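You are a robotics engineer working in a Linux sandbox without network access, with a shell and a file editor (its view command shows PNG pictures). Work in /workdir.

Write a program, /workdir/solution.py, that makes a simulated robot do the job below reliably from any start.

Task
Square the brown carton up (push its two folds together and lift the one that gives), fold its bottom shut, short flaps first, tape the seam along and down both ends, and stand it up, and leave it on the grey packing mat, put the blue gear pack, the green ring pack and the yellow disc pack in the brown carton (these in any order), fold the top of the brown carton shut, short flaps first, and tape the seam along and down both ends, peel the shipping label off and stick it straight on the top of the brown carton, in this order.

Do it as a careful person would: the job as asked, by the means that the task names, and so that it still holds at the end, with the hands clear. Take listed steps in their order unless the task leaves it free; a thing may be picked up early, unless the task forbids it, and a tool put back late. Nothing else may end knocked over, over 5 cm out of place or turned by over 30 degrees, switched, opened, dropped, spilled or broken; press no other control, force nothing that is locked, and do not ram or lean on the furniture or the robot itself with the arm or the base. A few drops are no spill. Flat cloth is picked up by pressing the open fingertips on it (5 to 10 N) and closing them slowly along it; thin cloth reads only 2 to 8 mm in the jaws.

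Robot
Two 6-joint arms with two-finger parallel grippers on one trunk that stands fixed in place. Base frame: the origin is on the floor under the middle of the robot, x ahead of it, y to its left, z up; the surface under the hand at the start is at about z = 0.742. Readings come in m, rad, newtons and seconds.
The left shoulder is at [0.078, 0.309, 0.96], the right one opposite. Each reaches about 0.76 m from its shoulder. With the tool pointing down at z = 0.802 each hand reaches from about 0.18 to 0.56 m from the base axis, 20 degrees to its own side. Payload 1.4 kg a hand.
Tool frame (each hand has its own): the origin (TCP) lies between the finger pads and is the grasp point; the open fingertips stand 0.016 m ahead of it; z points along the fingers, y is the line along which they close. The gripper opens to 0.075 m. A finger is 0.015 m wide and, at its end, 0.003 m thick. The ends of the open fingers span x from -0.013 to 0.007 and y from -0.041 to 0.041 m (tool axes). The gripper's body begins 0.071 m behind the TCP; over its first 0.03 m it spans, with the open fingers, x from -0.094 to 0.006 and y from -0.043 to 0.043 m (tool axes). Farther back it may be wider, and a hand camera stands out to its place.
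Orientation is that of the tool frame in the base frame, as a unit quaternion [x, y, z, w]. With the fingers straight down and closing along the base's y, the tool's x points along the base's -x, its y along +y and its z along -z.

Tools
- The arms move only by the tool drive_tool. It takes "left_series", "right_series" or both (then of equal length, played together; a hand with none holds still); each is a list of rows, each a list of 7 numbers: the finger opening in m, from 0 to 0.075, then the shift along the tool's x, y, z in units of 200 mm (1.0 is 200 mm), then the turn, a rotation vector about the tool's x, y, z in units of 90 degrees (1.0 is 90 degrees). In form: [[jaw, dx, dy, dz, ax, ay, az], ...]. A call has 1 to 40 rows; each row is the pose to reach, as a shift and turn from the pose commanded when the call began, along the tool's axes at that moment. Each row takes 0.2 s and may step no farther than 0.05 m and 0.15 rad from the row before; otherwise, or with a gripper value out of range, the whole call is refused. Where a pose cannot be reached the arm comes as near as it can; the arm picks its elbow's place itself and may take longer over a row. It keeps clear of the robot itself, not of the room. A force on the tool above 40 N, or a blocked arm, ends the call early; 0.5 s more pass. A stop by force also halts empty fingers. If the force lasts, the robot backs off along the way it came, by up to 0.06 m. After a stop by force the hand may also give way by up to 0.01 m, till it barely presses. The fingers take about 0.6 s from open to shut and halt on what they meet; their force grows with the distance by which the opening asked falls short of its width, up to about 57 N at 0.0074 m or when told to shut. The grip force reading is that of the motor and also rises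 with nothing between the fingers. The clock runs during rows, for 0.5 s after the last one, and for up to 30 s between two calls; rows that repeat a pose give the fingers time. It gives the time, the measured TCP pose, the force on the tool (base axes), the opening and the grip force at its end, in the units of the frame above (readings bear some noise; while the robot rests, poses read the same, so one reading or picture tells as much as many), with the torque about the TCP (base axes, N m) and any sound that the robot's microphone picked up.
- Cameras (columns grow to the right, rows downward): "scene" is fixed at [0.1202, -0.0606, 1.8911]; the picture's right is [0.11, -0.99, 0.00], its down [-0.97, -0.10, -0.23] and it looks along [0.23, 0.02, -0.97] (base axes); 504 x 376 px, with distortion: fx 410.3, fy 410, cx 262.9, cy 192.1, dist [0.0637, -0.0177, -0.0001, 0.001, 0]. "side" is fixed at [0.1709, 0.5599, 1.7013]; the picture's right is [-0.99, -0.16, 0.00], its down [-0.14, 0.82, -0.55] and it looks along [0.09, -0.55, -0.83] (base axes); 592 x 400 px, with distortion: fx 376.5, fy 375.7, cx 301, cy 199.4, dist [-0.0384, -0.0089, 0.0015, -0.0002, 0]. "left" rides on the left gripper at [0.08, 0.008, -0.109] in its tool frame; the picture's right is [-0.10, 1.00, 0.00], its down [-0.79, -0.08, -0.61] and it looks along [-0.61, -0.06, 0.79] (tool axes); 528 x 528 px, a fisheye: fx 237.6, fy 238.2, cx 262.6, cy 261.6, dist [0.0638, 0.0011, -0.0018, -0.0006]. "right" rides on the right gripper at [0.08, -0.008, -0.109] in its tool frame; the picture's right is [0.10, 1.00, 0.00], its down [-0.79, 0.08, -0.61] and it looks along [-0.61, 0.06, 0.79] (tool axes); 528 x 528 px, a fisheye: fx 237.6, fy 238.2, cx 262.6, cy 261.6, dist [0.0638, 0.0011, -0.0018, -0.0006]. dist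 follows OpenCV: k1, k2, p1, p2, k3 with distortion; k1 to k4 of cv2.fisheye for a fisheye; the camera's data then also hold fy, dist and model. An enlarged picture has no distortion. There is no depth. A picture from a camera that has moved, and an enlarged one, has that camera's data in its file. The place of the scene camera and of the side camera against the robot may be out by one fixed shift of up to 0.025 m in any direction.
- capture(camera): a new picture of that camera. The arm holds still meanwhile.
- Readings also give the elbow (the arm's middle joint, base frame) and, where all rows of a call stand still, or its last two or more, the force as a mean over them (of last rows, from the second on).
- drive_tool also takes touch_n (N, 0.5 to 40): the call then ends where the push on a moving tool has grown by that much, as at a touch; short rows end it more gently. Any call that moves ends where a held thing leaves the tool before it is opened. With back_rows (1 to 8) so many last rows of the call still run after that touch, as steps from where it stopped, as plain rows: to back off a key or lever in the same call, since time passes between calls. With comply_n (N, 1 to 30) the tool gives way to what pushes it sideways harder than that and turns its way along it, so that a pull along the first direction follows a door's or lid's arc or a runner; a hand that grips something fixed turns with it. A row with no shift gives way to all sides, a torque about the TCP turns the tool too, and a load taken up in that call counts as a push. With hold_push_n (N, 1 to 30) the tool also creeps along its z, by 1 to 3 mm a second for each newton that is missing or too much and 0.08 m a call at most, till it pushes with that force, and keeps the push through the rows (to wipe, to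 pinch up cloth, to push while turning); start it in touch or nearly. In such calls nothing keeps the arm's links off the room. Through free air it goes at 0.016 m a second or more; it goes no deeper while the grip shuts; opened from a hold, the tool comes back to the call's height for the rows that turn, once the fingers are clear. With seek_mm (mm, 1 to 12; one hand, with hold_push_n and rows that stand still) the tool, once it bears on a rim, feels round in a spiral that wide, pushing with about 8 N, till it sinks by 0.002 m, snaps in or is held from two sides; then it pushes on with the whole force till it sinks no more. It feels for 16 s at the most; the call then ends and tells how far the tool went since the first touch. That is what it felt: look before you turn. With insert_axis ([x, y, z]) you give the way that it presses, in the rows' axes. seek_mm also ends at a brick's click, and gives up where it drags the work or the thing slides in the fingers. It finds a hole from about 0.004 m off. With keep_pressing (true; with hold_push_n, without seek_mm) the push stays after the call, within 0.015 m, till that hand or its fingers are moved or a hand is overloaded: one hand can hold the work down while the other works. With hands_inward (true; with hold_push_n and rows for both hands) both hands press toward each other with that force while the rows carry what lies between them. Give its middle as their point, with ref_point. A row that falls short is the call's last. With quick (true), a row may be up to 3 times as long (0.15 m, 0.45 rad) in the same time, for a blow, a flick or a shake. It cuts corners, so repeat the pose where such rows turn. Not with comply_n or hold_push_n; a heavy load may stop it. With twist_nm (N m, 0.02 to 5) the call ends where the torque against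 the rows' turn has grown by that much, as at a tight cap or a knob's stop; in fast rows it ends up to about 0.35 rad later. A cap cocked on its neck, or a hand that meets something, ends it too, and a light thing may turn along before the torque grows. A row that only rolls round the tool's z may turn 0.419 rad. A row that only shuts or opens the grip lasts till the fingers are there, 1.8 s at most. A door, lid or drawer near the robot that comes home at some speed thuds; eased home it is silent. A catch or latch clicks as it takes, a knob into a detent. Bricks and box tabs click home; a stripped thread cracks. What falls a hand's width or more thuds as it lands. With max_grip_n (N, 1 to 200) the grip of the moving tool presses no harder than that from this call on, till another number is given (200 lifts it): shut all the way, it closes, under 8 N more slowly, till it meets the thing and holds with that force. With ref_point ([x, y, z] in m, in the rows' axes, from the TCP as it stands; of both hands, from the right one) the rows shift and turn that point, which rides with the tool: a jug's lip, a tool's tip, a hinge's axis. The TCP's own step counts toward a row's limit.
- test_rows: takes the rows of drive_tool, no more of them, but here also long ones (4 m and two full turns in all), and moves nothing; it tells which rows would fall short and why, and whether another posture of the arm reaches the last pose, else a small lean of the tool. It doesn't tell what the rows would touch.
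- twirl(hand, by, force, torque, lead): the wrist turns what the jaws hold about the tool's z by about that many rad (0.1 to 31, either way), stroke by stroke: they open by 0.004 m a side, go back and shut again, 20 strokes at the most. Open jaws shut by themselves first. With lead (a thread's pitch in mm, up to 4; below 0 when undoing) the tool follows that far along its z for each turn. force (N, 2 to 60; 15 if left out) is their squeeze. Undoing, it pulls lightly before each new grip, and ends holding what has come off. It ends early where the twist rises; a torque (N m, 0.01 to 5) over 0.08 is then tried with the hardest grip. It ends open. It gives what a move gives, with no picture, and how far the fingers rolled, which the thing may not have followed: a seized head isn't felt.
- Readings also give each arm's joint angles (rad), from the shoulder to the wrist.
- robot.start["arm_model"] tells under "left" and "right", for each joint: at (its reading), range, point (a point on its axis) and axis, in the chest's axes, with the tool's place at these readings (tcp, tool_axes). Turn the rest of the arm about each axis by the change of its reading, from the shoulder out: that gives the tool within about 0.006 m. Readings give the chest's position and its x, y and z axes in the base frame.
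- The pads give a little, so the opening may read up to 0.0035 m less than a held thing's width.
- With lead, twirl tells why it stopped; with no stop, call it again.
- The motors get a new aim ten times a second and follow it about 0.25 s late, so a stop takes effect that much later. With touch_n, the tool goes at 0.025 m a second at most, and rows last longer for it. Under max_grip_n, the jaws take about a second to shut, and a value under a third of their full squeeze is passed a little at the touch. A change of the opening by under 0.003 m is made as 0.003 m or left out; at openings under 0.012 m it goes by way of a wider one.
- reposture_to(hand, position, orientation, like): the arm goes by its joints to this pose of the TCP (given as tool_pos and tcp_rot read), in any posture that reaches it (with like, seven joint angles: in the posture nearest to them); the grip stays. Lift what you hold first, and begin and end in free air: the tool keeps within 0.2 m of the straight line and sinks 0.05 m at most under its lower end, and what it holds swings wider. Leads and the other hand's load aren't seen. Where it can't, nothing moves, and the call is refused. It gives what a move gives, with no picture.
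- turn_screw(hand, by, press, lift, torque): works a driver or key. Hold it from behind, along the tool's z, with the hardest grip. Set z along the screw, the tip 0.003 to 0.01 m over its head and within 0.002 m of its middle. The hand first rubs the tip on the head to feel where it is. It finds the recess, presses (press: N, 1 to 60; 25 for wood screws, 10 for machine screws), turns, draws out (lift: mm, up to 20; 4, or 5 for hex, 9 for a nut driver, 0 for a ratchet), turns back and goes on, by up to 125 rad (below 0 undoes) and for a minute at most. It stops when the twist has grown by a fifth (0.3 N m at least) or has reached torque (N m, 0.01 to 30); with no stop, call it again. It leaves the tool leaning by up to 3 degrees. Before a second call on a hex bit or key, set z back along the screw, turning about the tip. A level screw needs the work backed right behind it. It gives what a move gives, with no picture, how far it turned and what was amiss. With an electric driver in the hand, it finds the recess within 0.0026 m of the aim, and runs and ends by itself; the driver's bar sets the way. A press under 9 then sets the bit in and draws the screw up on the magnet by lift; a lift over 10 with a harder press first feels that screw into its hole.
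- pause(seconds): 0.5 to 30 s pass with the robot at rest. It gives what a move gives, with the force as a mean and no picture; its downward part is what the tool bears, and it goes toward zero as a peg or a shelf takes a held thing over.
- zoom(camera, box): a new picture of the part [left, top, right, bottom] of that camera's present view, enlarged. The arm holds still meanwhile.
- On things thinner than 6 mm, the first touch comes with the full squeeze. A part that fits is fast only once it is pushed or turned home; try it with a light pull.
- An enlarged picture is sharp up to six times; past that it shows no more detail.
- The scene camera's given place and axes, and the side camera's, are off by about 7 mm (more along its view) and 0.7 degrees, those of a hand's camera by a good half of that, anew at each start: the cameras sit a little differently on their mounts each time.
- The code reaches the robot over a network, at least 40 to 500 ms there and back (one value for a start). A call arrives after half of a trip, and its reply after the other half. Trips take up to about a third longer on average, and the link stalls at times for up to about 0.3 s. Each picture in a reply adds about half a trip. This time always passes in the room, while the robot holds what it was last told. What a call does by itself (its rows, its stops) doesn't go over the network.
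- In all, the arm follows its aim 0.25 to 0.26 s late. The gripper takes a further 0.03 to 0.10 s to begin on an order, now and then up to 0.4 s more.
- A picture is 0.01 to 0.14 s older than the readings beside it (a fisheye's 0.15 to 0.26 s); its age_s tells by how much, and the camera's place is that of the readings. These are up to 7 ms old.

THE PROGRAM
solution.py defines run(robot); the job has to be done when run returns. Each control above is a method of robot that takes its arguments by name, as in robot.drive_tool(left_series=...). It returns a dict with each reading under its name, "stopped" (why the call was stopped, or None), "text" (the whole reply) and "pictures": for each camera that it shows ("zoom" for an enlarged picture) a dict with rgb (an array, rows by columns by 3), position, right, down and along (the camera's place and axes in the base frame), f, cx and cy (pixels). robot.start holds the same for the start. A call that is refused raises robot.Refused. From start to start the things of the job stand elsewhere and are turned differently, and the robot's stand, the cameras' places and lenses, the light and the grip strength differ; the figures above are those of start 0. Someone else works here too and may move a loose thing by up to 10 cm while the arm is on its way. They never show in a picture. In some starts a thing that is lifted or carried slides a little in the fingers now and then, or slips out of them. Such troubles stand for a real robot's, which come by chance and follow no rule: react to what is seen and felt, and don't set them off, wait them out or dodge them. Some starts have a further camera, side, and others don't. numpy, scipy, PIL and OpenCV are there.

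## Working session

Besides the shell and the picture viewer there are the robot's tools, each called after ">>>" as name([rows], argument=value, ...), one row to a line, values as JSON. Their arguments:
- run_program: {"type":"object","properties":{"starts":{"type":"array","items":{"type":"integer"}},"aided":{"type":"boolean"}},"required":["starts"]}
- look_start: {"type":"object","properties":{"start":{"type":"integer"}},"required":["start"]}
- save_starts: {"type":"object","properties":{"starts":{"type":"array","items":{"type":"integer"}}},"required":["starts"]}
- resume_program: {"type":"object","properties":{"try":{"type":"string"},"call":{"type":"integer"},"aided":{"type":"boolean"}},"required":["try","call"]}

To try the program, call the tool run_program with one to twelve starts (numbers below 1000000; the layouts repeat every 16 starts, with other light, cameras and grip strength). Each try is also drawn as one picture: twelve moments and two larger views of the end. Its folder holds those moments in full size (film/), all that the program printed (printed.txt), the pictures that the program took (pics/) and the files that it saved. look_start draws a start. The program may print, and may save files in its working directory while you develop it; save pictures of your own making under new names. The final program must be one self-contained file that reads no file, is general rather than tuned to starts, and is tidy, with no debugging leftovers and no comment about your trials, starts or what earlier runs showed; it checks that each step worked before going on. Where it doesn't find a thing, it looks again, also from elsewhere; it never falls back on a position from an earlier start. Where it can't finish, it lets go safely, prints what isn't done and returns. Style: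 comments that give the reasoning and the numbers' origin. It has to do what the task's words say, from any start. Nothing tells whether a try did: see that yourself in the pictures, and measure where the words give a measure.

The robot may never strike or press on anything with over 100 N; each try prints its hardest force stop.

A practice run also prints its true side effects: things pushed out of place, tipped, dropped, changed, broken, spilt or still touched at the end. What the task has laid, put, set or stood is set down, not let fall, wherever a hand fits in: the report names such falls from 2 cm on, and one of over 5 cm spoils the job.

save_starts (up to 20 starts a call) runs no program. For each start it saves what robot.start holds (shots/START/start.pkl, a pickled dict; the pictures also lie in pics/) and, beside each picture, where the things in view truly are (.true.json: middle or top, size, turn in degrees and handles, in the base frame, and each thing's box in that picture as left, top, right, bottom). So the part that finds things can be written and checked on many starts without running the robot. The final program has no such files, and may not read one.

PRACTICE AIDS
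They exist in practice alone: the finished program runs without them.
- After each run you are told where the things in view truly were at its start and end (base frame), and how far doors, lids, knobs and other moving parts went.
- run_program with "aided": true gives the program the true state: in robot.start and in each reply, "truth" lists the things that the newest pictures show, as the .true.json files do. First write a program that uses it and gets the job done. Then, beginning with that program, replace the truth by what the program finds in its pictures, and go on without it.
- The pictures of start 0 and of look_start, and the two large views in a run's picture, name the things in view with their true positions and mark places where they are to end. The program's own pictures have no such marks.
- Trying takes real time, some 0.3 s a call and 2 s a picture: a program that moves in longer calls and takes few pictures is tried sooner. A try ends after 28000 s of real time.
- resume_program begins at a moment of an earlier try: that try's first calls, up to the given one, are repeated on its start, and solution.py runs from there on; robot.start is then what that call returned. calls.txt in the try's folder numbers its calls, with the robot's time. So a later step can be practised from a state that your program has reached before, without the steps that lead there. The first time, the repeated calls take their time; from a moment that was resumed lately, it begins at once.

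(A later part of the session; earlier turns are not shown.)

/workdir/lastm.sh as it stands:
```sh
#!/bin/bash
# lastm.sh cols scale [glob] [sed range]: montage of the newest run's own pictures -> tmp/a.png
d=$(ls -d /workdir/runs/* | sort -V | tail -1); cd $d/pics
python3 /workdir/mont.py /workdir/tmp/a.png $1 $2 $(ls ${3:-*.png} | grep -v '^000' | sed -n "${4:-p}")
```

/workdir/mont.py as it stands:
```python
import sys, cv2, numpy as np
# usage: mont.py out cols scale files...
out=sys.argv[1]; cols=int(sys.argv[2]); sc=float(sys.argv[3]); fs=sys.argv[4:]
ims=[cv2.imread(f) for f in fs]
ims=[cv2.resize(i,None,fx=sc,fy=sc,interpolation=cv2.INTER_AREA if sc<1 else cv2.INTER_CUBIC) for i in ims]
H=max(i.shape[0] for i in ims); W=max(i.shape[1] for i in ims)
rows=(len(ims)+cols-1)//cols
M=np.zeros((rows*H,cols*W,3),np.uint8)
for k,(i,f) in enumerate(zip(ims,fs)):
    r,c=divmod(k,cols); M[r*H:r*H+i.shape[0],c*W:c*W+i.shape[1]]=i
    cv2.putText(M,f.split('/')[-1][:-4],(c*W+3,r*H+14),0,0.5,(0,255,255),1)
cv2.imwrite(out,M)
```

>>> run_program(starts=[3], aided=true)

```text
start 3: the program ran to its end; ended at 40 s after 38 calls; force stops 0; side effects: pk carton right is still touched; pk carton front bottom is still touched; picture: runs/026_start3/film.png
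truly, at the start (base frame, m): brown carton middle [0.476, -0.088, 0.744], turned -76.0 degrees; grey packing mat top [0.485, -0.2, 0.742], turned -90.0 degrees; blue gear pack middle [0.498, 0.085, 0.754], turned -175.0 degrees; brown carton inside top [0.432, -0.099, 0.82], turned -76.0 degrees; green ring pack middle [0.328, 0.078, 0.755], turned 153.0 degrees; yellow disc pack middle [0.386, 0.29, 0.754], turned -104.0 degrees; shipping label middle [0.665, 0.059, 0.815], turned -75.0 degrees; brown carton left bottom flap middle [0.385, -0.074, 0.75], turned to 0.0 degrees (shut 90.0, open 0.0); brown carton front bottom flap middle [0.389, -0.109, 0.744], turned to 0.0 degrees (shut 90.0, open 0.0); brown carton left wall middle [0.467, -0.054, 0.75], turned to 2.0 degrees (shut 90.0, open 0.0); brown carton back bottom flap middle [0.425, -0.255, 0.753], turned to 0.0 degrees (shut 90.0, open 0.0); brown carton back wall middle [0.511, -0.234, 0.753], turned to 178.0 degrees (shut 90.0, open 0.0); brown carton left top flap middle [0.55, -0.034, 0.75], turned to 0.0 degrees (shut 90.0, open 0.0); brown carton front top flap middle [0.562, -0.067, 0.744], turned to 0.0 degrees (shut 90.0, open 0.0); brown carton back top flap middle [0.597, -0.213, 0.753], turned to 0.0 degrees (shut 90.0, open 0.0); label feeder middle [0.723, 0.074, 0.777], turned -75.0 degrees
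truly, at the end (base frame, m): brown carton middle [0.484, -0.087, 0.744], turned -77.0 degrees; grey packing mat top [0.485, -0.2, 0.742], turned -90.0 degrees; blue gear pack middle [0.498, 0.085, 0.754], turned -175.0 degrees; brown carton inside top [0.441, -0.097, 0.82], turned -77.0 degrees; green ring pack middle [0.328, 0.078, 0.755], turned 153.0 degrees; yellow disc pack middle [0.386, 0.29, 0.754], turned -104.0 degrees; shipping label middle [0.665, 0.059, 0.815], turned -75.0 degrees; brown carton front bottom flap middle [0.398, -0.107, 0.744], turned to -0.1 degrees (shut 90.0, open 0.0); brown carton right wall middle [0.51, -0.198, 0.821], turned to 87.8 degrees (shut 90.0, open 0.0); brown carton right bottom flap middle [0.428, -0.217, 0.82], turned to -0.0 degrees (shut 90.0, open 0.0); brown carton back wall middle [0.485, -0.092, 0.897], turned to 92.2 degrees (shut 90.0, open 0.0); brown carton back bottom flap middle [0.399, -0.112, 0.897], turned to 0.0 degrees (shut 90.0, open 0.0); brown carton right top flap middle [0.593, -0.179, 0.82], turned to -0.0 degrees (shut 90.0, open 0.0); brown carton left bottom flap middle [0.377, 0.0, 0.821], turned to -0.0 degrees (shut 90.0, open 0.0); brown carton back top flap middle [0.572, -0.072, 0.897], turned to 0.0 degrees (shut 90.0, open 0.0); brown carton left wall middle [0.459, 0.02, 0.821], turned to 87.8 degrees (shut 90.0, open 0.0)
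truly, parts that move: brown carton left bottom flap turns from 90 (shut) to 0 (open) degrees: 0 at the start, 0 to 0 on the way, -0 at the end; brown carton front bottom flap turns from 90 (shut) to 0 (open) degrees: 0 at the start, -0.1 to 0 on the way, -0.1 at the end; brown carton left wall turns from 90 (shut) to 0 (open) degrees: 2 at the start, 2 to 87.8 on the way, 87.8 at the end; brown carton back bottom flap turns from 90 (shut) to 0 (open) degrees: 0 at the start, 0 to 0 on the way, 0 at the end; brown carton back wall turns from 90 (shut) to 0 (open) degrees: 178 at the start, 92.2 to 178 on the way, 92.2 at the end; brown carton left top flap turns from 90 (shut) to 0 (open) degrees: 0 at the start, 0 to 0 on the way, 0 at the end; brown carton front top flap turns from 90 (shut) to 0 (open) degrees: 0 at the start, 0 to 0 on the way, 0 at the end; brown carton back top flap turns from 90 (shut) to 0 (open) degrees: 0 at the start, 0 to 0 on the way, 0 at the end
   floor left [0.7533 0.7454 0.7453] [-2.6  4.8  4.6] [ 1.1173 -0.6208 -2.2822]
t13.2  l [0.330 -0.136 0.762] e [-1 4 -2] [1 -0 0] push [1 -1 -1] F [-1 1 2] g0.0
   servo left [-1.   4.  -0.7] [0.  0.  1.2]
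t16.4  l [0.355 -0.135 0.762] e [-6 -2 -2] [0 0 -1] push [2 0 -1] F [-2 3 1] g0.0
t18.1  l [0.354 -0.136 0.759] e [-6 -2 0] [0 1 -1] push [2 -0 -9] F [-6 6 12] g0.0
   floor right [0.7529 0.7447 0.7401] [0.9 0.1 5.2] [-0.0085  0.1492 -1.5522]
t26.7  r [0.517 -0.335 0.780] e [2 -11 -2] [-1 -0 -1] push [1 3 -2] F [3 -4 1] g74.9
t29.3  r [0.515 -0.329 0.811] e [3 -17 -14] [-4 -1 -1] push [-1 3 2] F [4 -5 -3] g74.9
    ang lb=-0 fb=-0 bb=0 lt=0 ft=0 bt=0 lw=14 bw=166
    [0.558, -0.033, 0.766] -77.0
t32.0  r [0.515 -0.310 0.853] e [8 -23 -9] [-5 -2 -2] push [-0 4 0] F [5 -6 -1] g74.9
    ang lb=-0 fb=-0 bb=0 rb=-0 lt=0 ft=0 bt=0 rt=-0 lw=32 bw=148
    [0.556, -0.021, 0.787] -77.0
t34.8  r [0.508 -0.264 0.883] e [9 -13 -6] [-3 -2 -1] push [-1 2 1] F [6 -4 -0] g74.9
    ang lb=-0 fb=-0 bb=0 rb=-0 lt=0 ft=0 bt=0 rt=-0 lw=55 bw=125
    [0.551, 0.0, 0.808] -77.0
t37.6  r [0.497 -0.220 0.895] e [6 -10 -4] [-2 -1 -1] push [-0 2 0] F [4 -4 1] g74.9
    ang lb=-0 fb=-0 bb=0 rb=-0 lt=0 ft=0 bt=0 rt=-0 lw=76 bw=104 rw=76
    [0.551, 0.0, 0.808] -77.0
t39.4  r [0.492 -0.198 0.897] e [5 -9 -2] [-1 -1 -1] push [-0 2 -1] F [5 -3 1] g74.9
    ang lb=-0 fb=-0 bb=0 rb=-0 lt=0 ft=0 bt=0 rt=-0 lw=88 bw=92 rw=88
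    [0.551, 0.0, 0.808] -77.0
```

```bash
cd /workdir && ./lastm.sh 5 0.6 '*zoom.png *scene.png *left.png' '2p;4p;7,20p'
```

```text
(no output)
```

View /workdir/tmp/a.png

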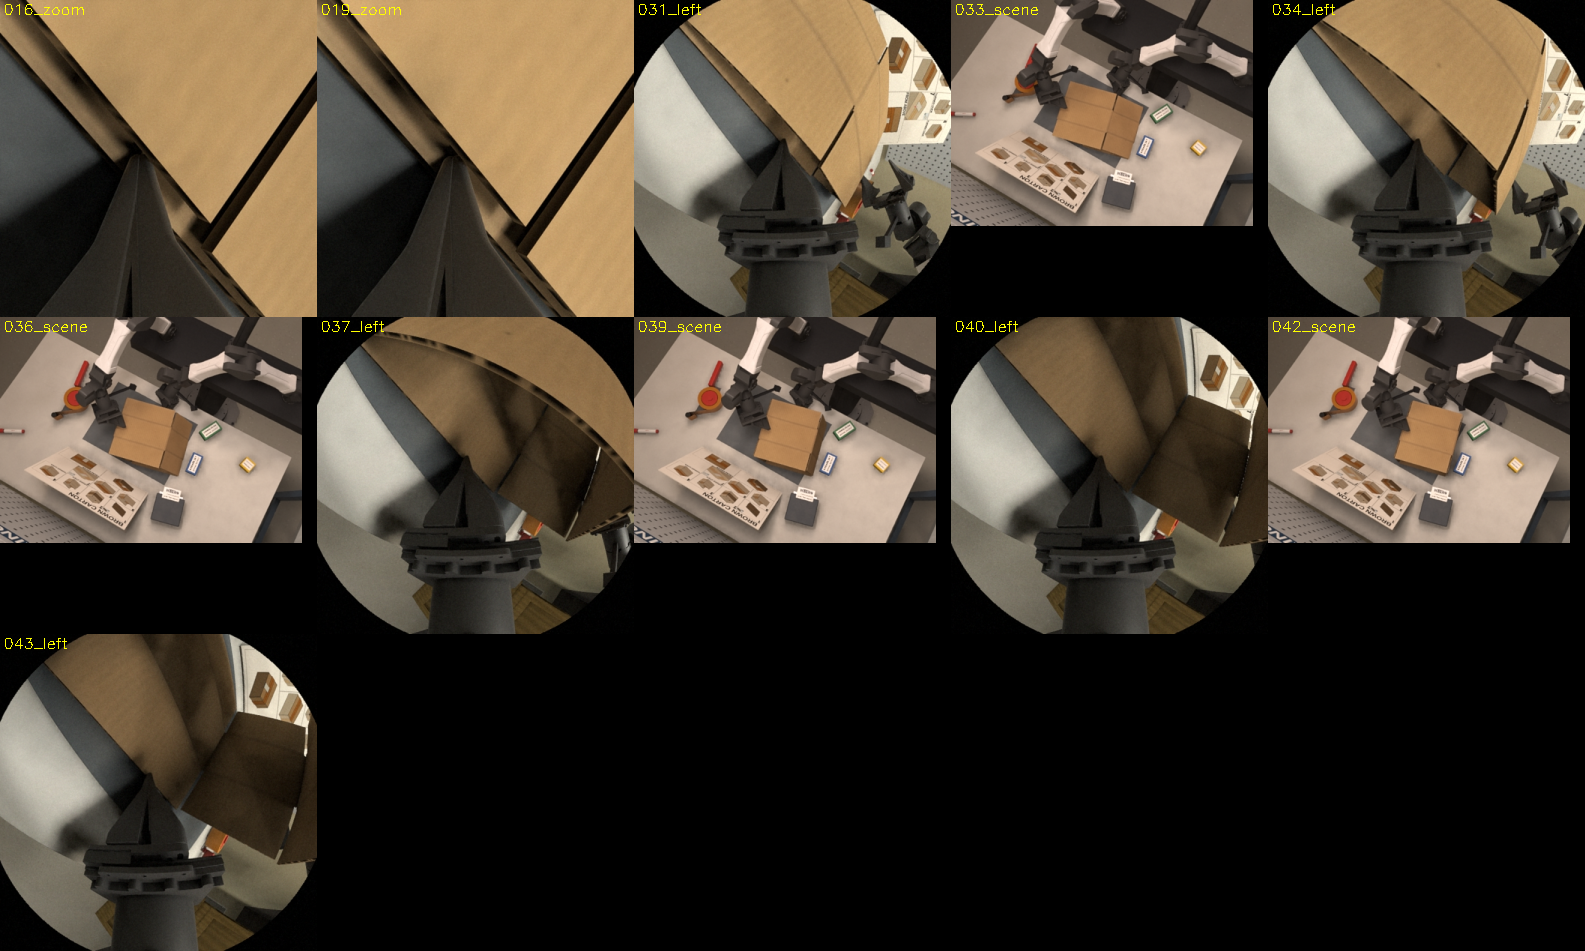

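```bash
cd /workdir && ls && cat exp/e17.py && cat src/arm0.py
```

```text
__pycache__
exp
lastm.sh
mk.sh
mont.py
pics
rect.py
runs
shots
solution.py
src
start0
tmp

def run(robot):
    b = Bot(robot); C, yaw = flat_frame(b.truth); P = lambda a, bb, z=0: app(C, V(a, bb, z)); A, B = C[:3, 0], C[:3, 1]
    def see(): b.cap('scene'); b.angles(); print('   ',b.truth['brown carton left top flap']['centre'],b.truth['brown carton inside']['yaw']); return b.truth['brown carton left wall']['now']
    RL = ori(yaw+90-28,45,-90); aL = V(0.006,-0.003,0.016)
    RR = ori(yaw+90+40,45,-90); aR = V(0.0,-0.039,0.016)
    b.go(left=put(P(0.015,-0.14,0.1),RL,aL), right=put(P(0.285,-0.03,0.08),RR,aR), jl=0, jr=0.075, quiet=True)
    zl = floor(b,'left',P(0.015,-0.145),RL,aL)-0.742
    b.go(left=put(P(0.015,-0.145,zl+0.025),RL,aL), quiet=True)
    servo(b,'left',put(P(0.015,-0.142,zl+0.0045),RL,aL),aL,axes=(2,),tol=0.001)
    b.go(left=shifted(b.des['left'],B*0.03),step=0.004)
    b.cap('left'); b.zoom_at('left',app(b.T['left'],aL),0.06)
    b.go(left=shifted(b.des['left'],V(0,0,-0.006)),fl=V(0,0,-8),n=4,hold=1)
    b.cap('left'); b.zoom_at('left',app(b.T['left'],aL),0.06)
    b.cap('scene'); C, yaw = flat_frame(b.truth); A, B = C[:3, 0], C[:3, 1]
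    zr = floor(b,'right',P(0.285,-0.03),RR,aR)-0.742
    b.go(right=put(P(0.285,-0.03,zr+0.003),RR,aR), quiet=True)
    b.go(right=put(P(0.248,-0.03,zr+0.003),RR,aR),step=0.004)
    for aa in ((10,20),(30,40),(50,60),(70,80),(90,)):
        b.go(right=[put(P(0.11,-0.03,0)+rot(B,-a)@A*(0.138-a*0.0002)+Z*zr,RR,aR) for a in aa],step=0.005)
        if see()<5: break
        b.cap('left')

SIDES = ('left', 'right')
KP = V(80, 80, 80, 10, 10, 10)
BAND = V(0.006, 0.019, 0.017, 0.024, 0.019, 0.018)
def jac(side, q):
    T, (p1, p2, p3, p4) = fk(side, q, True); s = SGN[side]
    y = Rz(s * q[0]) @ Y
    ax = [s * Z, y, y, y, -s * Rz(s * q[0]) @ Ry(q[1] + q[2] + q[3] - math.pi) @ X, s * T[:3, 2]]
    ps = [BASE[side], p1, p2, p3, p4, p4]
    return np.array([np.r_[np.cross(a, T[:3, 3] - p), a] for a, p in zip(ax, ps)]).T
TIP = V(0, 0, 0.016)
class Bot:
    def __init__(s, robot):
        s.robot = robot; s.truth = {}
        s.take(robot.start)
        s.log = []; s.pics = dict(robot.start.get('pictures') or {})
        s.S = None
        if robot.start.get('time', 1) > 0:
            import glob, pickle
            best = (9, None, None)
            for f in sorted(glob.glob('/workdir/runs/*/state.pkl'), reverse=True)[:40]:
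                for e in pickle.load(open(f, 'rb')):
                    d = 0.01 * abs(e['time'] - robot.start['time']) + sum(abs(e['T'][h] - s.T[h]).max() for h in SIDES)
                    if d < best[0] and 'S' in e: best = (d, e, f)
            print('resumed', robot.start['time'], best[0], best[2], best[1]['time'])
            e = best[1]; s.S = e['S']; s.truth = {**e['truth'], **s.truth}
        else:
            s.S = dict(des=dict(s.T), cmd=dict(s.T), jaw={h: 0.075 for h in SIDES}, fr={h: np.zeros(6) for h in SIDES}, push={h: np.zeros(3) for h in SIDES},
                       at={h: TIP for h in SIDES}, mass={h: (0, TIP) for h in SIDES}, mem={})
        s.__dict__.update(s.S)
        if robot.start['time'] == 0:
            for h in SIDES:
                T = s.T[h]
                s.take(robot.reposture_to(hand=h, position=T[:3, 3].tolist(), orientation=Rot.from_matrix(T[:3, :3]).as_quat().tolist()))
            s.save()
    def save(s):
        import pickle, copy
        s.log.append(copy.deepcopy(dict(time=s.r['time'], T=s.T, S=s.S, F=s.F, M=s.M, q=s.q, truth=s.truth, stopped=s.r['stopped'], text=s.r['text'])))
        pickle.dump(s.log, open('state.pkl', 'wb'))
    def take(s, r):
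        if 'left_tool_pos' in r:
            s.r = r
            s.T = {h: pose(r[h + '_tool_pos'], Rot.from_quat(r[h + '_tcp_rot']).as_matrix()) for h in SIDES}
            s.F = {h: np.array(r[h + '_ft_force']) for h in SIDES}
            s.M = {h: np.array(r[h + '_ft_torque']) for h in SIDES}
            s.q = {h: np.delete(r[h + '_joint angles'], 2) for h in SIDES}
            s.gap = {h: r[h + '_finger_gap'] for h in SIDES}
        for t in r.get('truth') or []:
            s.truth[t['name']] = t
        return r
    def command(s, h, T, F, last):
        q, m = ik(h, T)
        q = np.clip(q, LO + 0.01, HI - 0.01); q[2] = max(q[2], 0.3)
        s.fr[h] = np.clip(s.fr[h] + (q - last) / 0.002, -1, 1)
        mass, cog = s.mass[h]; W = Z * 9.81 * mass
        w = np.r_[F + W, np.cross(T[:3, :3] @ s.at[h], F) + np.cross(T[:3, :3] @ cog, W)]
        qc = np.clip(q + BAND * s.fr[h] + jac(h, q).T @ w / KP, LO + 0.005, HI - 0.005); qc[2] = max(qc[2], 0.27)
        return q, fk(h, qc), m
    def go(s, left=None, right=None, step=0.025, turn=0.1, hold=0, jl=None, jr=None, fl=None, fr_=None, quiet=False, tag='', n=1, **kw):
        way = {h: (w if isinstance(w, list) else [w]) for h, w in (('left', left), ('right', right)) if w is not None}
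        m = max([len(w) for w in way.values()] or [1]); force = {}
        for h, j, f in (('left', jl, fl), ('right', jr, fr_)):
            if j is not None: s.jaw[h] = j
            if (j is not None or f is not None) and h not in way: way[h] = [s.des[h]] * m
            force[h] = [s.push[h]] * m if f is None else f if isinstance(f, list) else [s.push[h] + (f - s.push[h]) * (i + 1) / m for i in range(m)]
        seq = {h: [] for h in way}; last = {h: ik(h, s.des[h])[0] for h in way}; worst = {h: 9 for h in way}
        for i in range(m):
            k = n
            for h in way:
                A, B = s.des[h], way[h][i]
                k = max(k, math.ceil(np.linalg.norm(B[:3, 3] - A[:3, 3]) / step - 1e-6), math.ceil(np.linalg.norm(logR(A[:3, :3].T @ B[:3, :3])) / turn - 1e-6))
            for h in way:
                for j in range(k):
                    u = (j + 1) / k
                    last[h], C, mg = s.command(h, mix(s.des[h], way[h][i], u), s.push[h] * (1 - u) + force[h][i] * u, last[h]); seq[h].append(C); worst[h] = min(worst[h], mg)
                s.des[h] = way[h][i]; s.push[h] = np.array(force[h][i], float)
        for h in way:
            if worst[h] < 0: print('  !! reach', h, round(worst[h], 3), ik(h, s.des[h])[0])
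        rows = {h: [] for h in way}; cur = dict(s.cmd)
        for i in range(len(next(iter(seq.values())))):
            k = max(max(math.ceil(np.linalg.norm(seq[h][i][:3, 3] - cur[h][:3, 3]) / 0.048), math.ceil(np.linalg.norm(logR(cur[h][:3, :3].T @ seq[h][i][:3, :3])) / 0.145), 1) for h in way)
            for h in way:
                rows[h] += [mix(cur[h], seq[h][i], (j + 1) / k) for j in range(k)]; cur[h] = seq[h][i]
        for h in way: rows[h] += [cur[h]] * hold
        N = len(next(iter(rows.values())))
        for a in range(0, N, 40):
            args = {}
            for h in way:
                Ci = inv(s.cmd[h]); D = [Ci @ T for T in rows[h][a:a + 40]]
                args[h + '_series'] = [[float(s.jaw[h])] + (d[:3, 3] / 0.2).tolist() + (logR(d[:3, :3]) / (math.pi / 2)).tolist() for d in D]
            r = s.take(s.robot.drive_tool(**args, **kw))
            for h in way: s.cmd[h] = rows[h][a:a + 40][-1]
            extra = [l[:170] for l in r['text'].split('\n') if not l.startswith(('time', 'left_', 'right_', 'chest', 'left joints', 'right joints', 'stops so far'))]
            if extra: print('   >>', extra)
            if r['stopped'] or 'out of reach' in r['text']:
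                for h in way: s.cmd[h] = s.des[h] = s.T[h].copy(); s.push[h] = np.zeros(3)
                s.save(); break
            s.save()
        if not quiet:
            for h in way: s.tell(h, tag)
        return r
    def felt(s, h):
        """force that the tool exerts at s.at, by the joints' lag beyond their friction"""
        q = s.q[h]; J = jac(h, q); T = s.T[h]; mass, cog = s.mass[h]; W = Z * 9.81 * mass
        tau = KP * (ik(h, s.cmd[h])[0] - q - BAND * s.fr[h]) - J.T @ np.r_[W, np.cross(T[:3, :3] @ cog, W)]
        Jp = J[:3] + np.cross(J[3:].T, T[:3, :3] @ s.at[h]).T; w = 1 / (KP * BAND)
        return np.linalg.lstsq(Jp.T * w[:, None], tau * w, rcond=None)[0]
    def tell(s, h, tag=''):
        f = lambda v, k=1: '[' + ' '.join('%.*f' % (k, x) for x in v) + ']'
        print('t%.1f' % s.r['time'], tag, h[0], f(s.T[h][:3, 3], 3), 'e', f((s.T[h][:3, 3] - s.des[h][:3, 3]) * 1000, 0), f(np.degrees(logR(s.T[h][:3, :3] @ s.des[h][:3, :3].T)), 0), 'push', f(s.felt(h), 0), 'F', f(s.F[h], 0), 'g%.1f' % (s.gap[h] * 1000))
    def cap(s, cam):
        s.pics[cam] = s.take(s.robot.capture(camera=cam))['pictures'][cam]
        return s.pics[cam]
    def zoom(s, cam, box):
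        return s.take(s.robot.zoom(camera=cam, box=[int(b) for b in box]))['pictures']['zoom']
    def zoom_at(s, cam, p, size):
        pic = s.pics.get(cam) or s.cap(cam); u = project(pic, p); d = np.linalg.norm(p - pic['position']); w = pic['f'] * size / d / 2
        H, W = pic['rgb'].shape[:2]; w = min(max(w, W / 12), W / 2 - 1); h = w * H / W
        cx = np.clip(u[0], w, W - w); cy = np.clip(u[1], h, H - h)
        return s.zoom(cam, [cx - w, cy - h, cx + w, cy + h])
    def show(s, *keys):
        for n, t in s.truth.items():
            if any(k in n for k in keys):
                print('   ', n, {k: v for k, v in t.items() if k not in ('name', 'box', 'moves', 'shut_open', 'size')})
    def angles(s):
        print('    ang', ' '.join('%s=%.0f' % (''.join(w[0] for w in n.split()[2:4]), t['now']) for n, t in sorted(s.truth.items(), key=lambda a: a[0].split()[3:4]) if 'now' in t))
def tip_at(p, R): return pose(np.asarray(p) - R @ TIP, R)
def ori(az, tilt, roll=0): return rot(Z, az) @ rot(Y, -tilt) @ rot(Z, roll) @ DOWN
def put(p, R, at=TIP): return pose(np.asarray(p) - R @ at, R)
def servo(b, h, T, at=TIP, axes=(0, 1, 2), tol=0.001, tries=3, **kw):
    """go to T and work off what is left by shifting the aim"""
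    b.go(**{h: T}, hold=1, **kw); off = np.zeros(3); m = np.zeros(3); m[list(axes)] = 1
    for _ in range(tries):
        e = (app(T, at) - app(b.T[h], at)) * m
        if np.abs(e).max() < tol: break
        off += e * 0.8
        b.go(**{h: shifted(T, off)}, hold=1, quiet=True)
    print('   servo', h, ((app(b.T[h], at) - app(T, at)) * 1000).round(1), (off * 1000).round(1))
def floor(b, h, p, R, at=TIP, down=0.025):
    b.at[h] = at
    b.go(**{h: put(p + Z * 0.015, R, at)}, quiet=True)
    zs = []
    for d in (0.005, -0.002, -0.009):
        b.go(**{h: put(p + Z * d, R, at)}, step=0.004, hold=1, quiet=True)
        zs.append(app(b.T[h], at)[2])
    print('   floor', h, np.array(zs), b.F[h], b.felt(h))
    return zs[-1]
```

```bash
cd /workdir && cat src/kin.py src/cam0.py src/geo0.py mk.sh lastm.sh; ls runs | tail -5; tail -8 runs/026_start3/calls.txt | cut -c1-200
```

```text
import math
import numpy as np
import cv2
from scipy.spatial.transform import Rotation as Rot
np.set_printoptions(precision=4, suppress=True, linewidth=200)

X, Y, Z = np.eye(3)
def V(*a): return np.array(a, float)
def unit(v):
    v = np.asarray(v, float); return v / np.linalg.norm(v)
def rot(axis, deg): return Rot.from_rotvec(unit(axis) * math.radians(deg)).as_matrix()
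def logR(R): return Rot.from_matrix(R).as_rotvec()
def expR(v): return Rot.from_rotvec(v).as_matrix()
def pose(p, R=np.eye(3)):
    T = np.eye(4); T[:3, :3] = R; T[:3, 3] = p; return T
def inv(T): return pose(-T[:3, :3].T @ T[:3, 3], T[:3, :3].T)
def app(T, p): return np.asarray(p) @ T[:3, :3].T + T[:3, 3]
def shifted(T, d): return pose(T[:3, 3] + d, T[:3, :3])
def aim(z, x=None, y=None):
    z = unit(z)
    if x is not None:
        x = unit(x - z * (z @ x)); y = np.cross(z, x)
    else:
        y = unit(y - z * (z @ y)); x = np.cross(y, z)
    return np.column_stack([x, y, z])
def mix(A, B, s):
    return pose(A[:3, 3] * (1 - s) + B[:3, 3] * s, A[:3, :3] @ expR(s * logR(A[:3, :3].T @ B[:3, :3])))
DOWN = aim(-Z, x=-X)
BASE = {'left': V(0.06, 0.3, 0.96), 'right': V(0.06, -0.3, 0.96)}
SGN = {'left': -1, 'right': 1}
LO = V(-2.583, -1.536, 0.035, -1.536, 0.035, -2.059)
HI = V(3.019, 2.059, 3.054, 1.536, 3.107, 2.059)
def Ry(a):
    c, s = math.cos(a), math.sin(a); return np.array([[c, 0, s], [0, 1, 0], [-s, 0, c]])
def Rz(a):
    c, s = math.cos(a), math.sin(a); return np.array([[c, -s, 0], [s, c, 0], [0, 0, 1]])
def Rx(a):
    c, s = math.cos(a), math.sin(a); return np.array([[1, 0, 0], [0, c, -s], [0, s, c]])
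def fk(side, q, links=False):
    s = SGN[side]; h = math.pi / 2
    R = Rz(s * q[0]); p1 = BASE[side] + R @ V(0.02, 0, 0)
    R = R @ Ry(q[1]); p2 = p1 + R @ V(0, 0, 0.264)
    R = R @ Ry(q[2] - h); p3 = p2 + R @ V(0.245, 0, 0.06)
    R = R @ Ry(q[3] - h); p4 = p3 + R @ V(0, 0, -0.074)
    R = R @ Rx(-s * (q[4] - h)) @ Rz(-s * q[5])
    T = pose(p4 + R @ V(-0.044, 0, -0.1663), R @ DOWN)
    return (T, [p1, p2, p3, p4]) if links else T
def ik(side, T):
    """Elbow-up solution; returns (q, margin) with margin in rad to the nearest limit (negative: out of reach)."""
    s = SGN[side]; h = math.pi / 2
    R = T[:3, :3] @ DOWN.T
    w = T[:3, 3] - R @ V(-0.044, 0, -0.1663) - BASE[side]
    yaw = math.atan2(w[1], w[0])
    M = Rz(-yaw) @ R
    b = math.asin(np.clip(-M[1, 2], -1, 1)); a = math.atan2(M[0, 2], M[2, 2]); c = math.atan2(M[1, 0], M[1, 1])
    r = math.hypot(w[0], w[1]) - 0.02 + 0.074 * math.sin(a); z = w[2] + 0.074 * math.cos(a)
    l1, l2 = 0.264, math.hypot(0.245, 0.06); d = math.hypot(r, z)
    ce = (d * d - l1 * l1 - l2 * l2) / (2 * l1 * l2)
    e = math.acos(np.clip(ce, -1, 1))
    q1 = math.atan2(r, z) - math.atan2(l2 * math.sin(e), l1 + l2 * math.cos(e))
    q2 = e + math.atan2(0.06, 0.245)
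    q = V(s * yaw, q1, q2, a - q1 - q2 + math.pi, h - s * b, -s * c)
    m = min((q - LO).min(), (HI - q).min(), (l1 + l2 - d) * 10)
    return q, m

def project(pic, P):
    P = np.asarray(P, float); Q = (P - pic['position']) @ np.array([pic['right'], pic['down'], pic['along']]).T
    x, y, z = Q[..., 0], Q[..., 1], Q[..., 2]; k = pic.get('dist'); fy = pic.get('fy', pic['f'])
    if pic.get('model') == 'fisheye':
        r = np.hypot(x, y) + 1e-12; t = np.arctan2(r, z); t2 = t * t
        d = t * (1 + t2 * (k[0] + t2 * (k[1] + t2 * (k[2] + t2 * k[3])))) / r
        u, v = x * d, y * d
    else:
        u, v = x / z, y / z
        if k is not None:
            r2 = u * u + v * v; g = 1 + r2 * (k[0] + r2 * (k[1] + r2 * k[4]))
            u, v = u * g + 2 * k[2] * u * v + k[3] * (r2 + 2 * u * u), v * g + k[2] * (r2 + 2 * v * v) + 2 * k[3] * u * v
    return np.stack([pic['cx'] + pic['f'] * u, pic['cy'] + fy * v], -1)


def line(a, b, n, r): return [(*(V(*a) + (V(*b) - V(*a)) * u), r) for u in np.linspace(0, 1, n)]
def finger_balls(g, s):
    y = lambda d: s * (g / 2 + d)
    return (line((.005, y(.002), .006), (.007, y(.002), -.05), 5, .002) + line((-.015, y(.002), .004), (-.09, y(.002), -.05), 6, .002)
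            + line((.004, y(.006), .003), (.006, y(.033), -.05), 5, .002) + line((-.015, y(.006), .003), (-.06, y(.033), -.05), 5, .002)
            + line((0, y(.026), -.062), (-.092, y(.026), -.062), 5, .012))
def hand_balls(h, g):
    b = finger_balls(g, 1) + finger_balls(g, -1)
    for y in (-.033, 0, .033): b += line((-.002, y, -.08), (-.086, y, -.08), 4, .012)
    b += line((-.044, 0, -.115), (-.044, 0, -.175), 3, .033) + line((0, 0, -.12), (.06, 0, -.115), 4, .009) + [(.08, -SGN[h] * .008, -.109, .018)]
    return np.array(b)
def balls(h, T, g):
    q, m = ik(h, T); B = hand_balls(h, g).copy(); B[:, :3] = app(T, B[:, :3])
    _, (p1, p2, p3, p4) = fk(h, q, True); yaw = Rz(SGN[h] * q[0])
    x4 = yaw @ Ry(q[1] + q[2] + q[3] - math.pi) @ X; up = yaw @ Ry(q[1] + q[2] - math.pi / 2) @ Z
    A = line(p4 + x4 * .04, p4 + x4 * .075, 2, .034) + line(p3, p3 + x4 * .06, 2, .036) + line(p2 + up * .06, p3, 6, .036) + line(p1 * .5 + p2 * .5, p2, 3, .045)
    return np.vstack([B, A]), m
def box(c, half, R=np.eye(3)): return (np.asarray(c, float), np.asarray(half, float), R)
def gap_to(B, boxes):
    out = {}
    for n, (c, half, R) in boxes.items():
        d = np.abs((B[:, :3] - c) @ R) - half
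        out[n] = float((np.linalg.norm(np.maximum(d, 0), axis=1) + np.minimum(d.max(1), 0) - B[:, 3]).min())
    return out
def gap_between(A, B): return float((np.linalg.norm(A[:, None, :3] - B[None, :, :3], axis=2) - A[:, None, 3] - B[None, :, 3]).min())
def gun_boxes(G):
    R = G[:3, :3]
    return {'handle': box(app(G, V(-.088, -.017, 0)), (.065, .011, .016), R), 'roll': box(app(G, V(.034, .008, 0)), (.05, .05, .029), R), 'head': box(app(G, V(.12, -.04, 0)), (.032, .024, .029), R)}
def world(truth):
    m = V(*truth['grey packing mat']['top'])
    W = {'bar': box((.06, 0, .86), (.12, .42, .033)), 'table': box((m[0] + .2, 0, .7), (.435, 1, .042)),
         'leaflet': box((m[0] + .33, m[1] - .15, .87), (.005, .21, .16), rot(Y, 30))}
    W.update(gun_boxes(pose(V(m[0] - .016, m[1] - .341, .769), rot(Z, 10))))
    for n, t in truth.items():
        if n.endswith('pack'): W[n.split()[0]] = box(t['centre'], V(*t['size']) / 2, rot(Z, t['yaw']))
    t = truth['shipping label']; R = rot(Z, t['yaw'])
    W['feeder'] = box(V(*t['centre']) + R @ V(0, .06, -.0375), (.06, .059, .0375), R)
    return W
def check(h, T, g, W):
    B, m = balls(h, T, g); d = gap_to(B, W); k = sorted(d, key=d.get)[:3]
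    return 'm%.2f ' % m + ' '.join('%s %.0f' % (n, d[n] * 1000) for n in k)
def load_truth(s):
    import glob, json
    T = {}
    for f in glob.glob('/workdir/shots/%d/pics/*.true.json' % s):
        d = json.load(open(f))
        for t in (d if isinstance(d, list) else d.get('things', d)): T[t['name']] = t
    return T
def flat_frame(truth):
    i = truth['brown carton inside']; R = rot(Z, i['yaw']); p = V(*i['top']) + R @ V(0, .045, 0); p[2] = .742
    return pose(p, R), i['yaw']
#!/bin/bash
cat /workdir/src/kin.py /workdir/src/arm0.py /workdir/src/cam0.py /workdir/src/geo0.py "$@" > /workdir/solution.py; python3 -m py_compile /workdir/solution.py; date
#!/bin/bash
# lastm.sh cols scale [glob] [sed range]: montage of the newest run's own pictures -> tmp/a.png
d=$(ls -d /workdir/runs/* | sort -V | tail -1); cd $d/pics
python3 /workdir/mont.py /workdir/tmp/a.png $1 $2 $(ls ${3:-*.png} | grep -v '^000' | sed -n "${4:-p}")
022_start3
023_start3
024_start11
025_start3
026_start3
31 34.9 s capture
32 35.0 s capture
33 37.6 s drive_tool
34 37.7 s capture
35 37.8 s capture
36 39.4 s drive_tool
37 39.4 s capture
38 39.5 s capture
```

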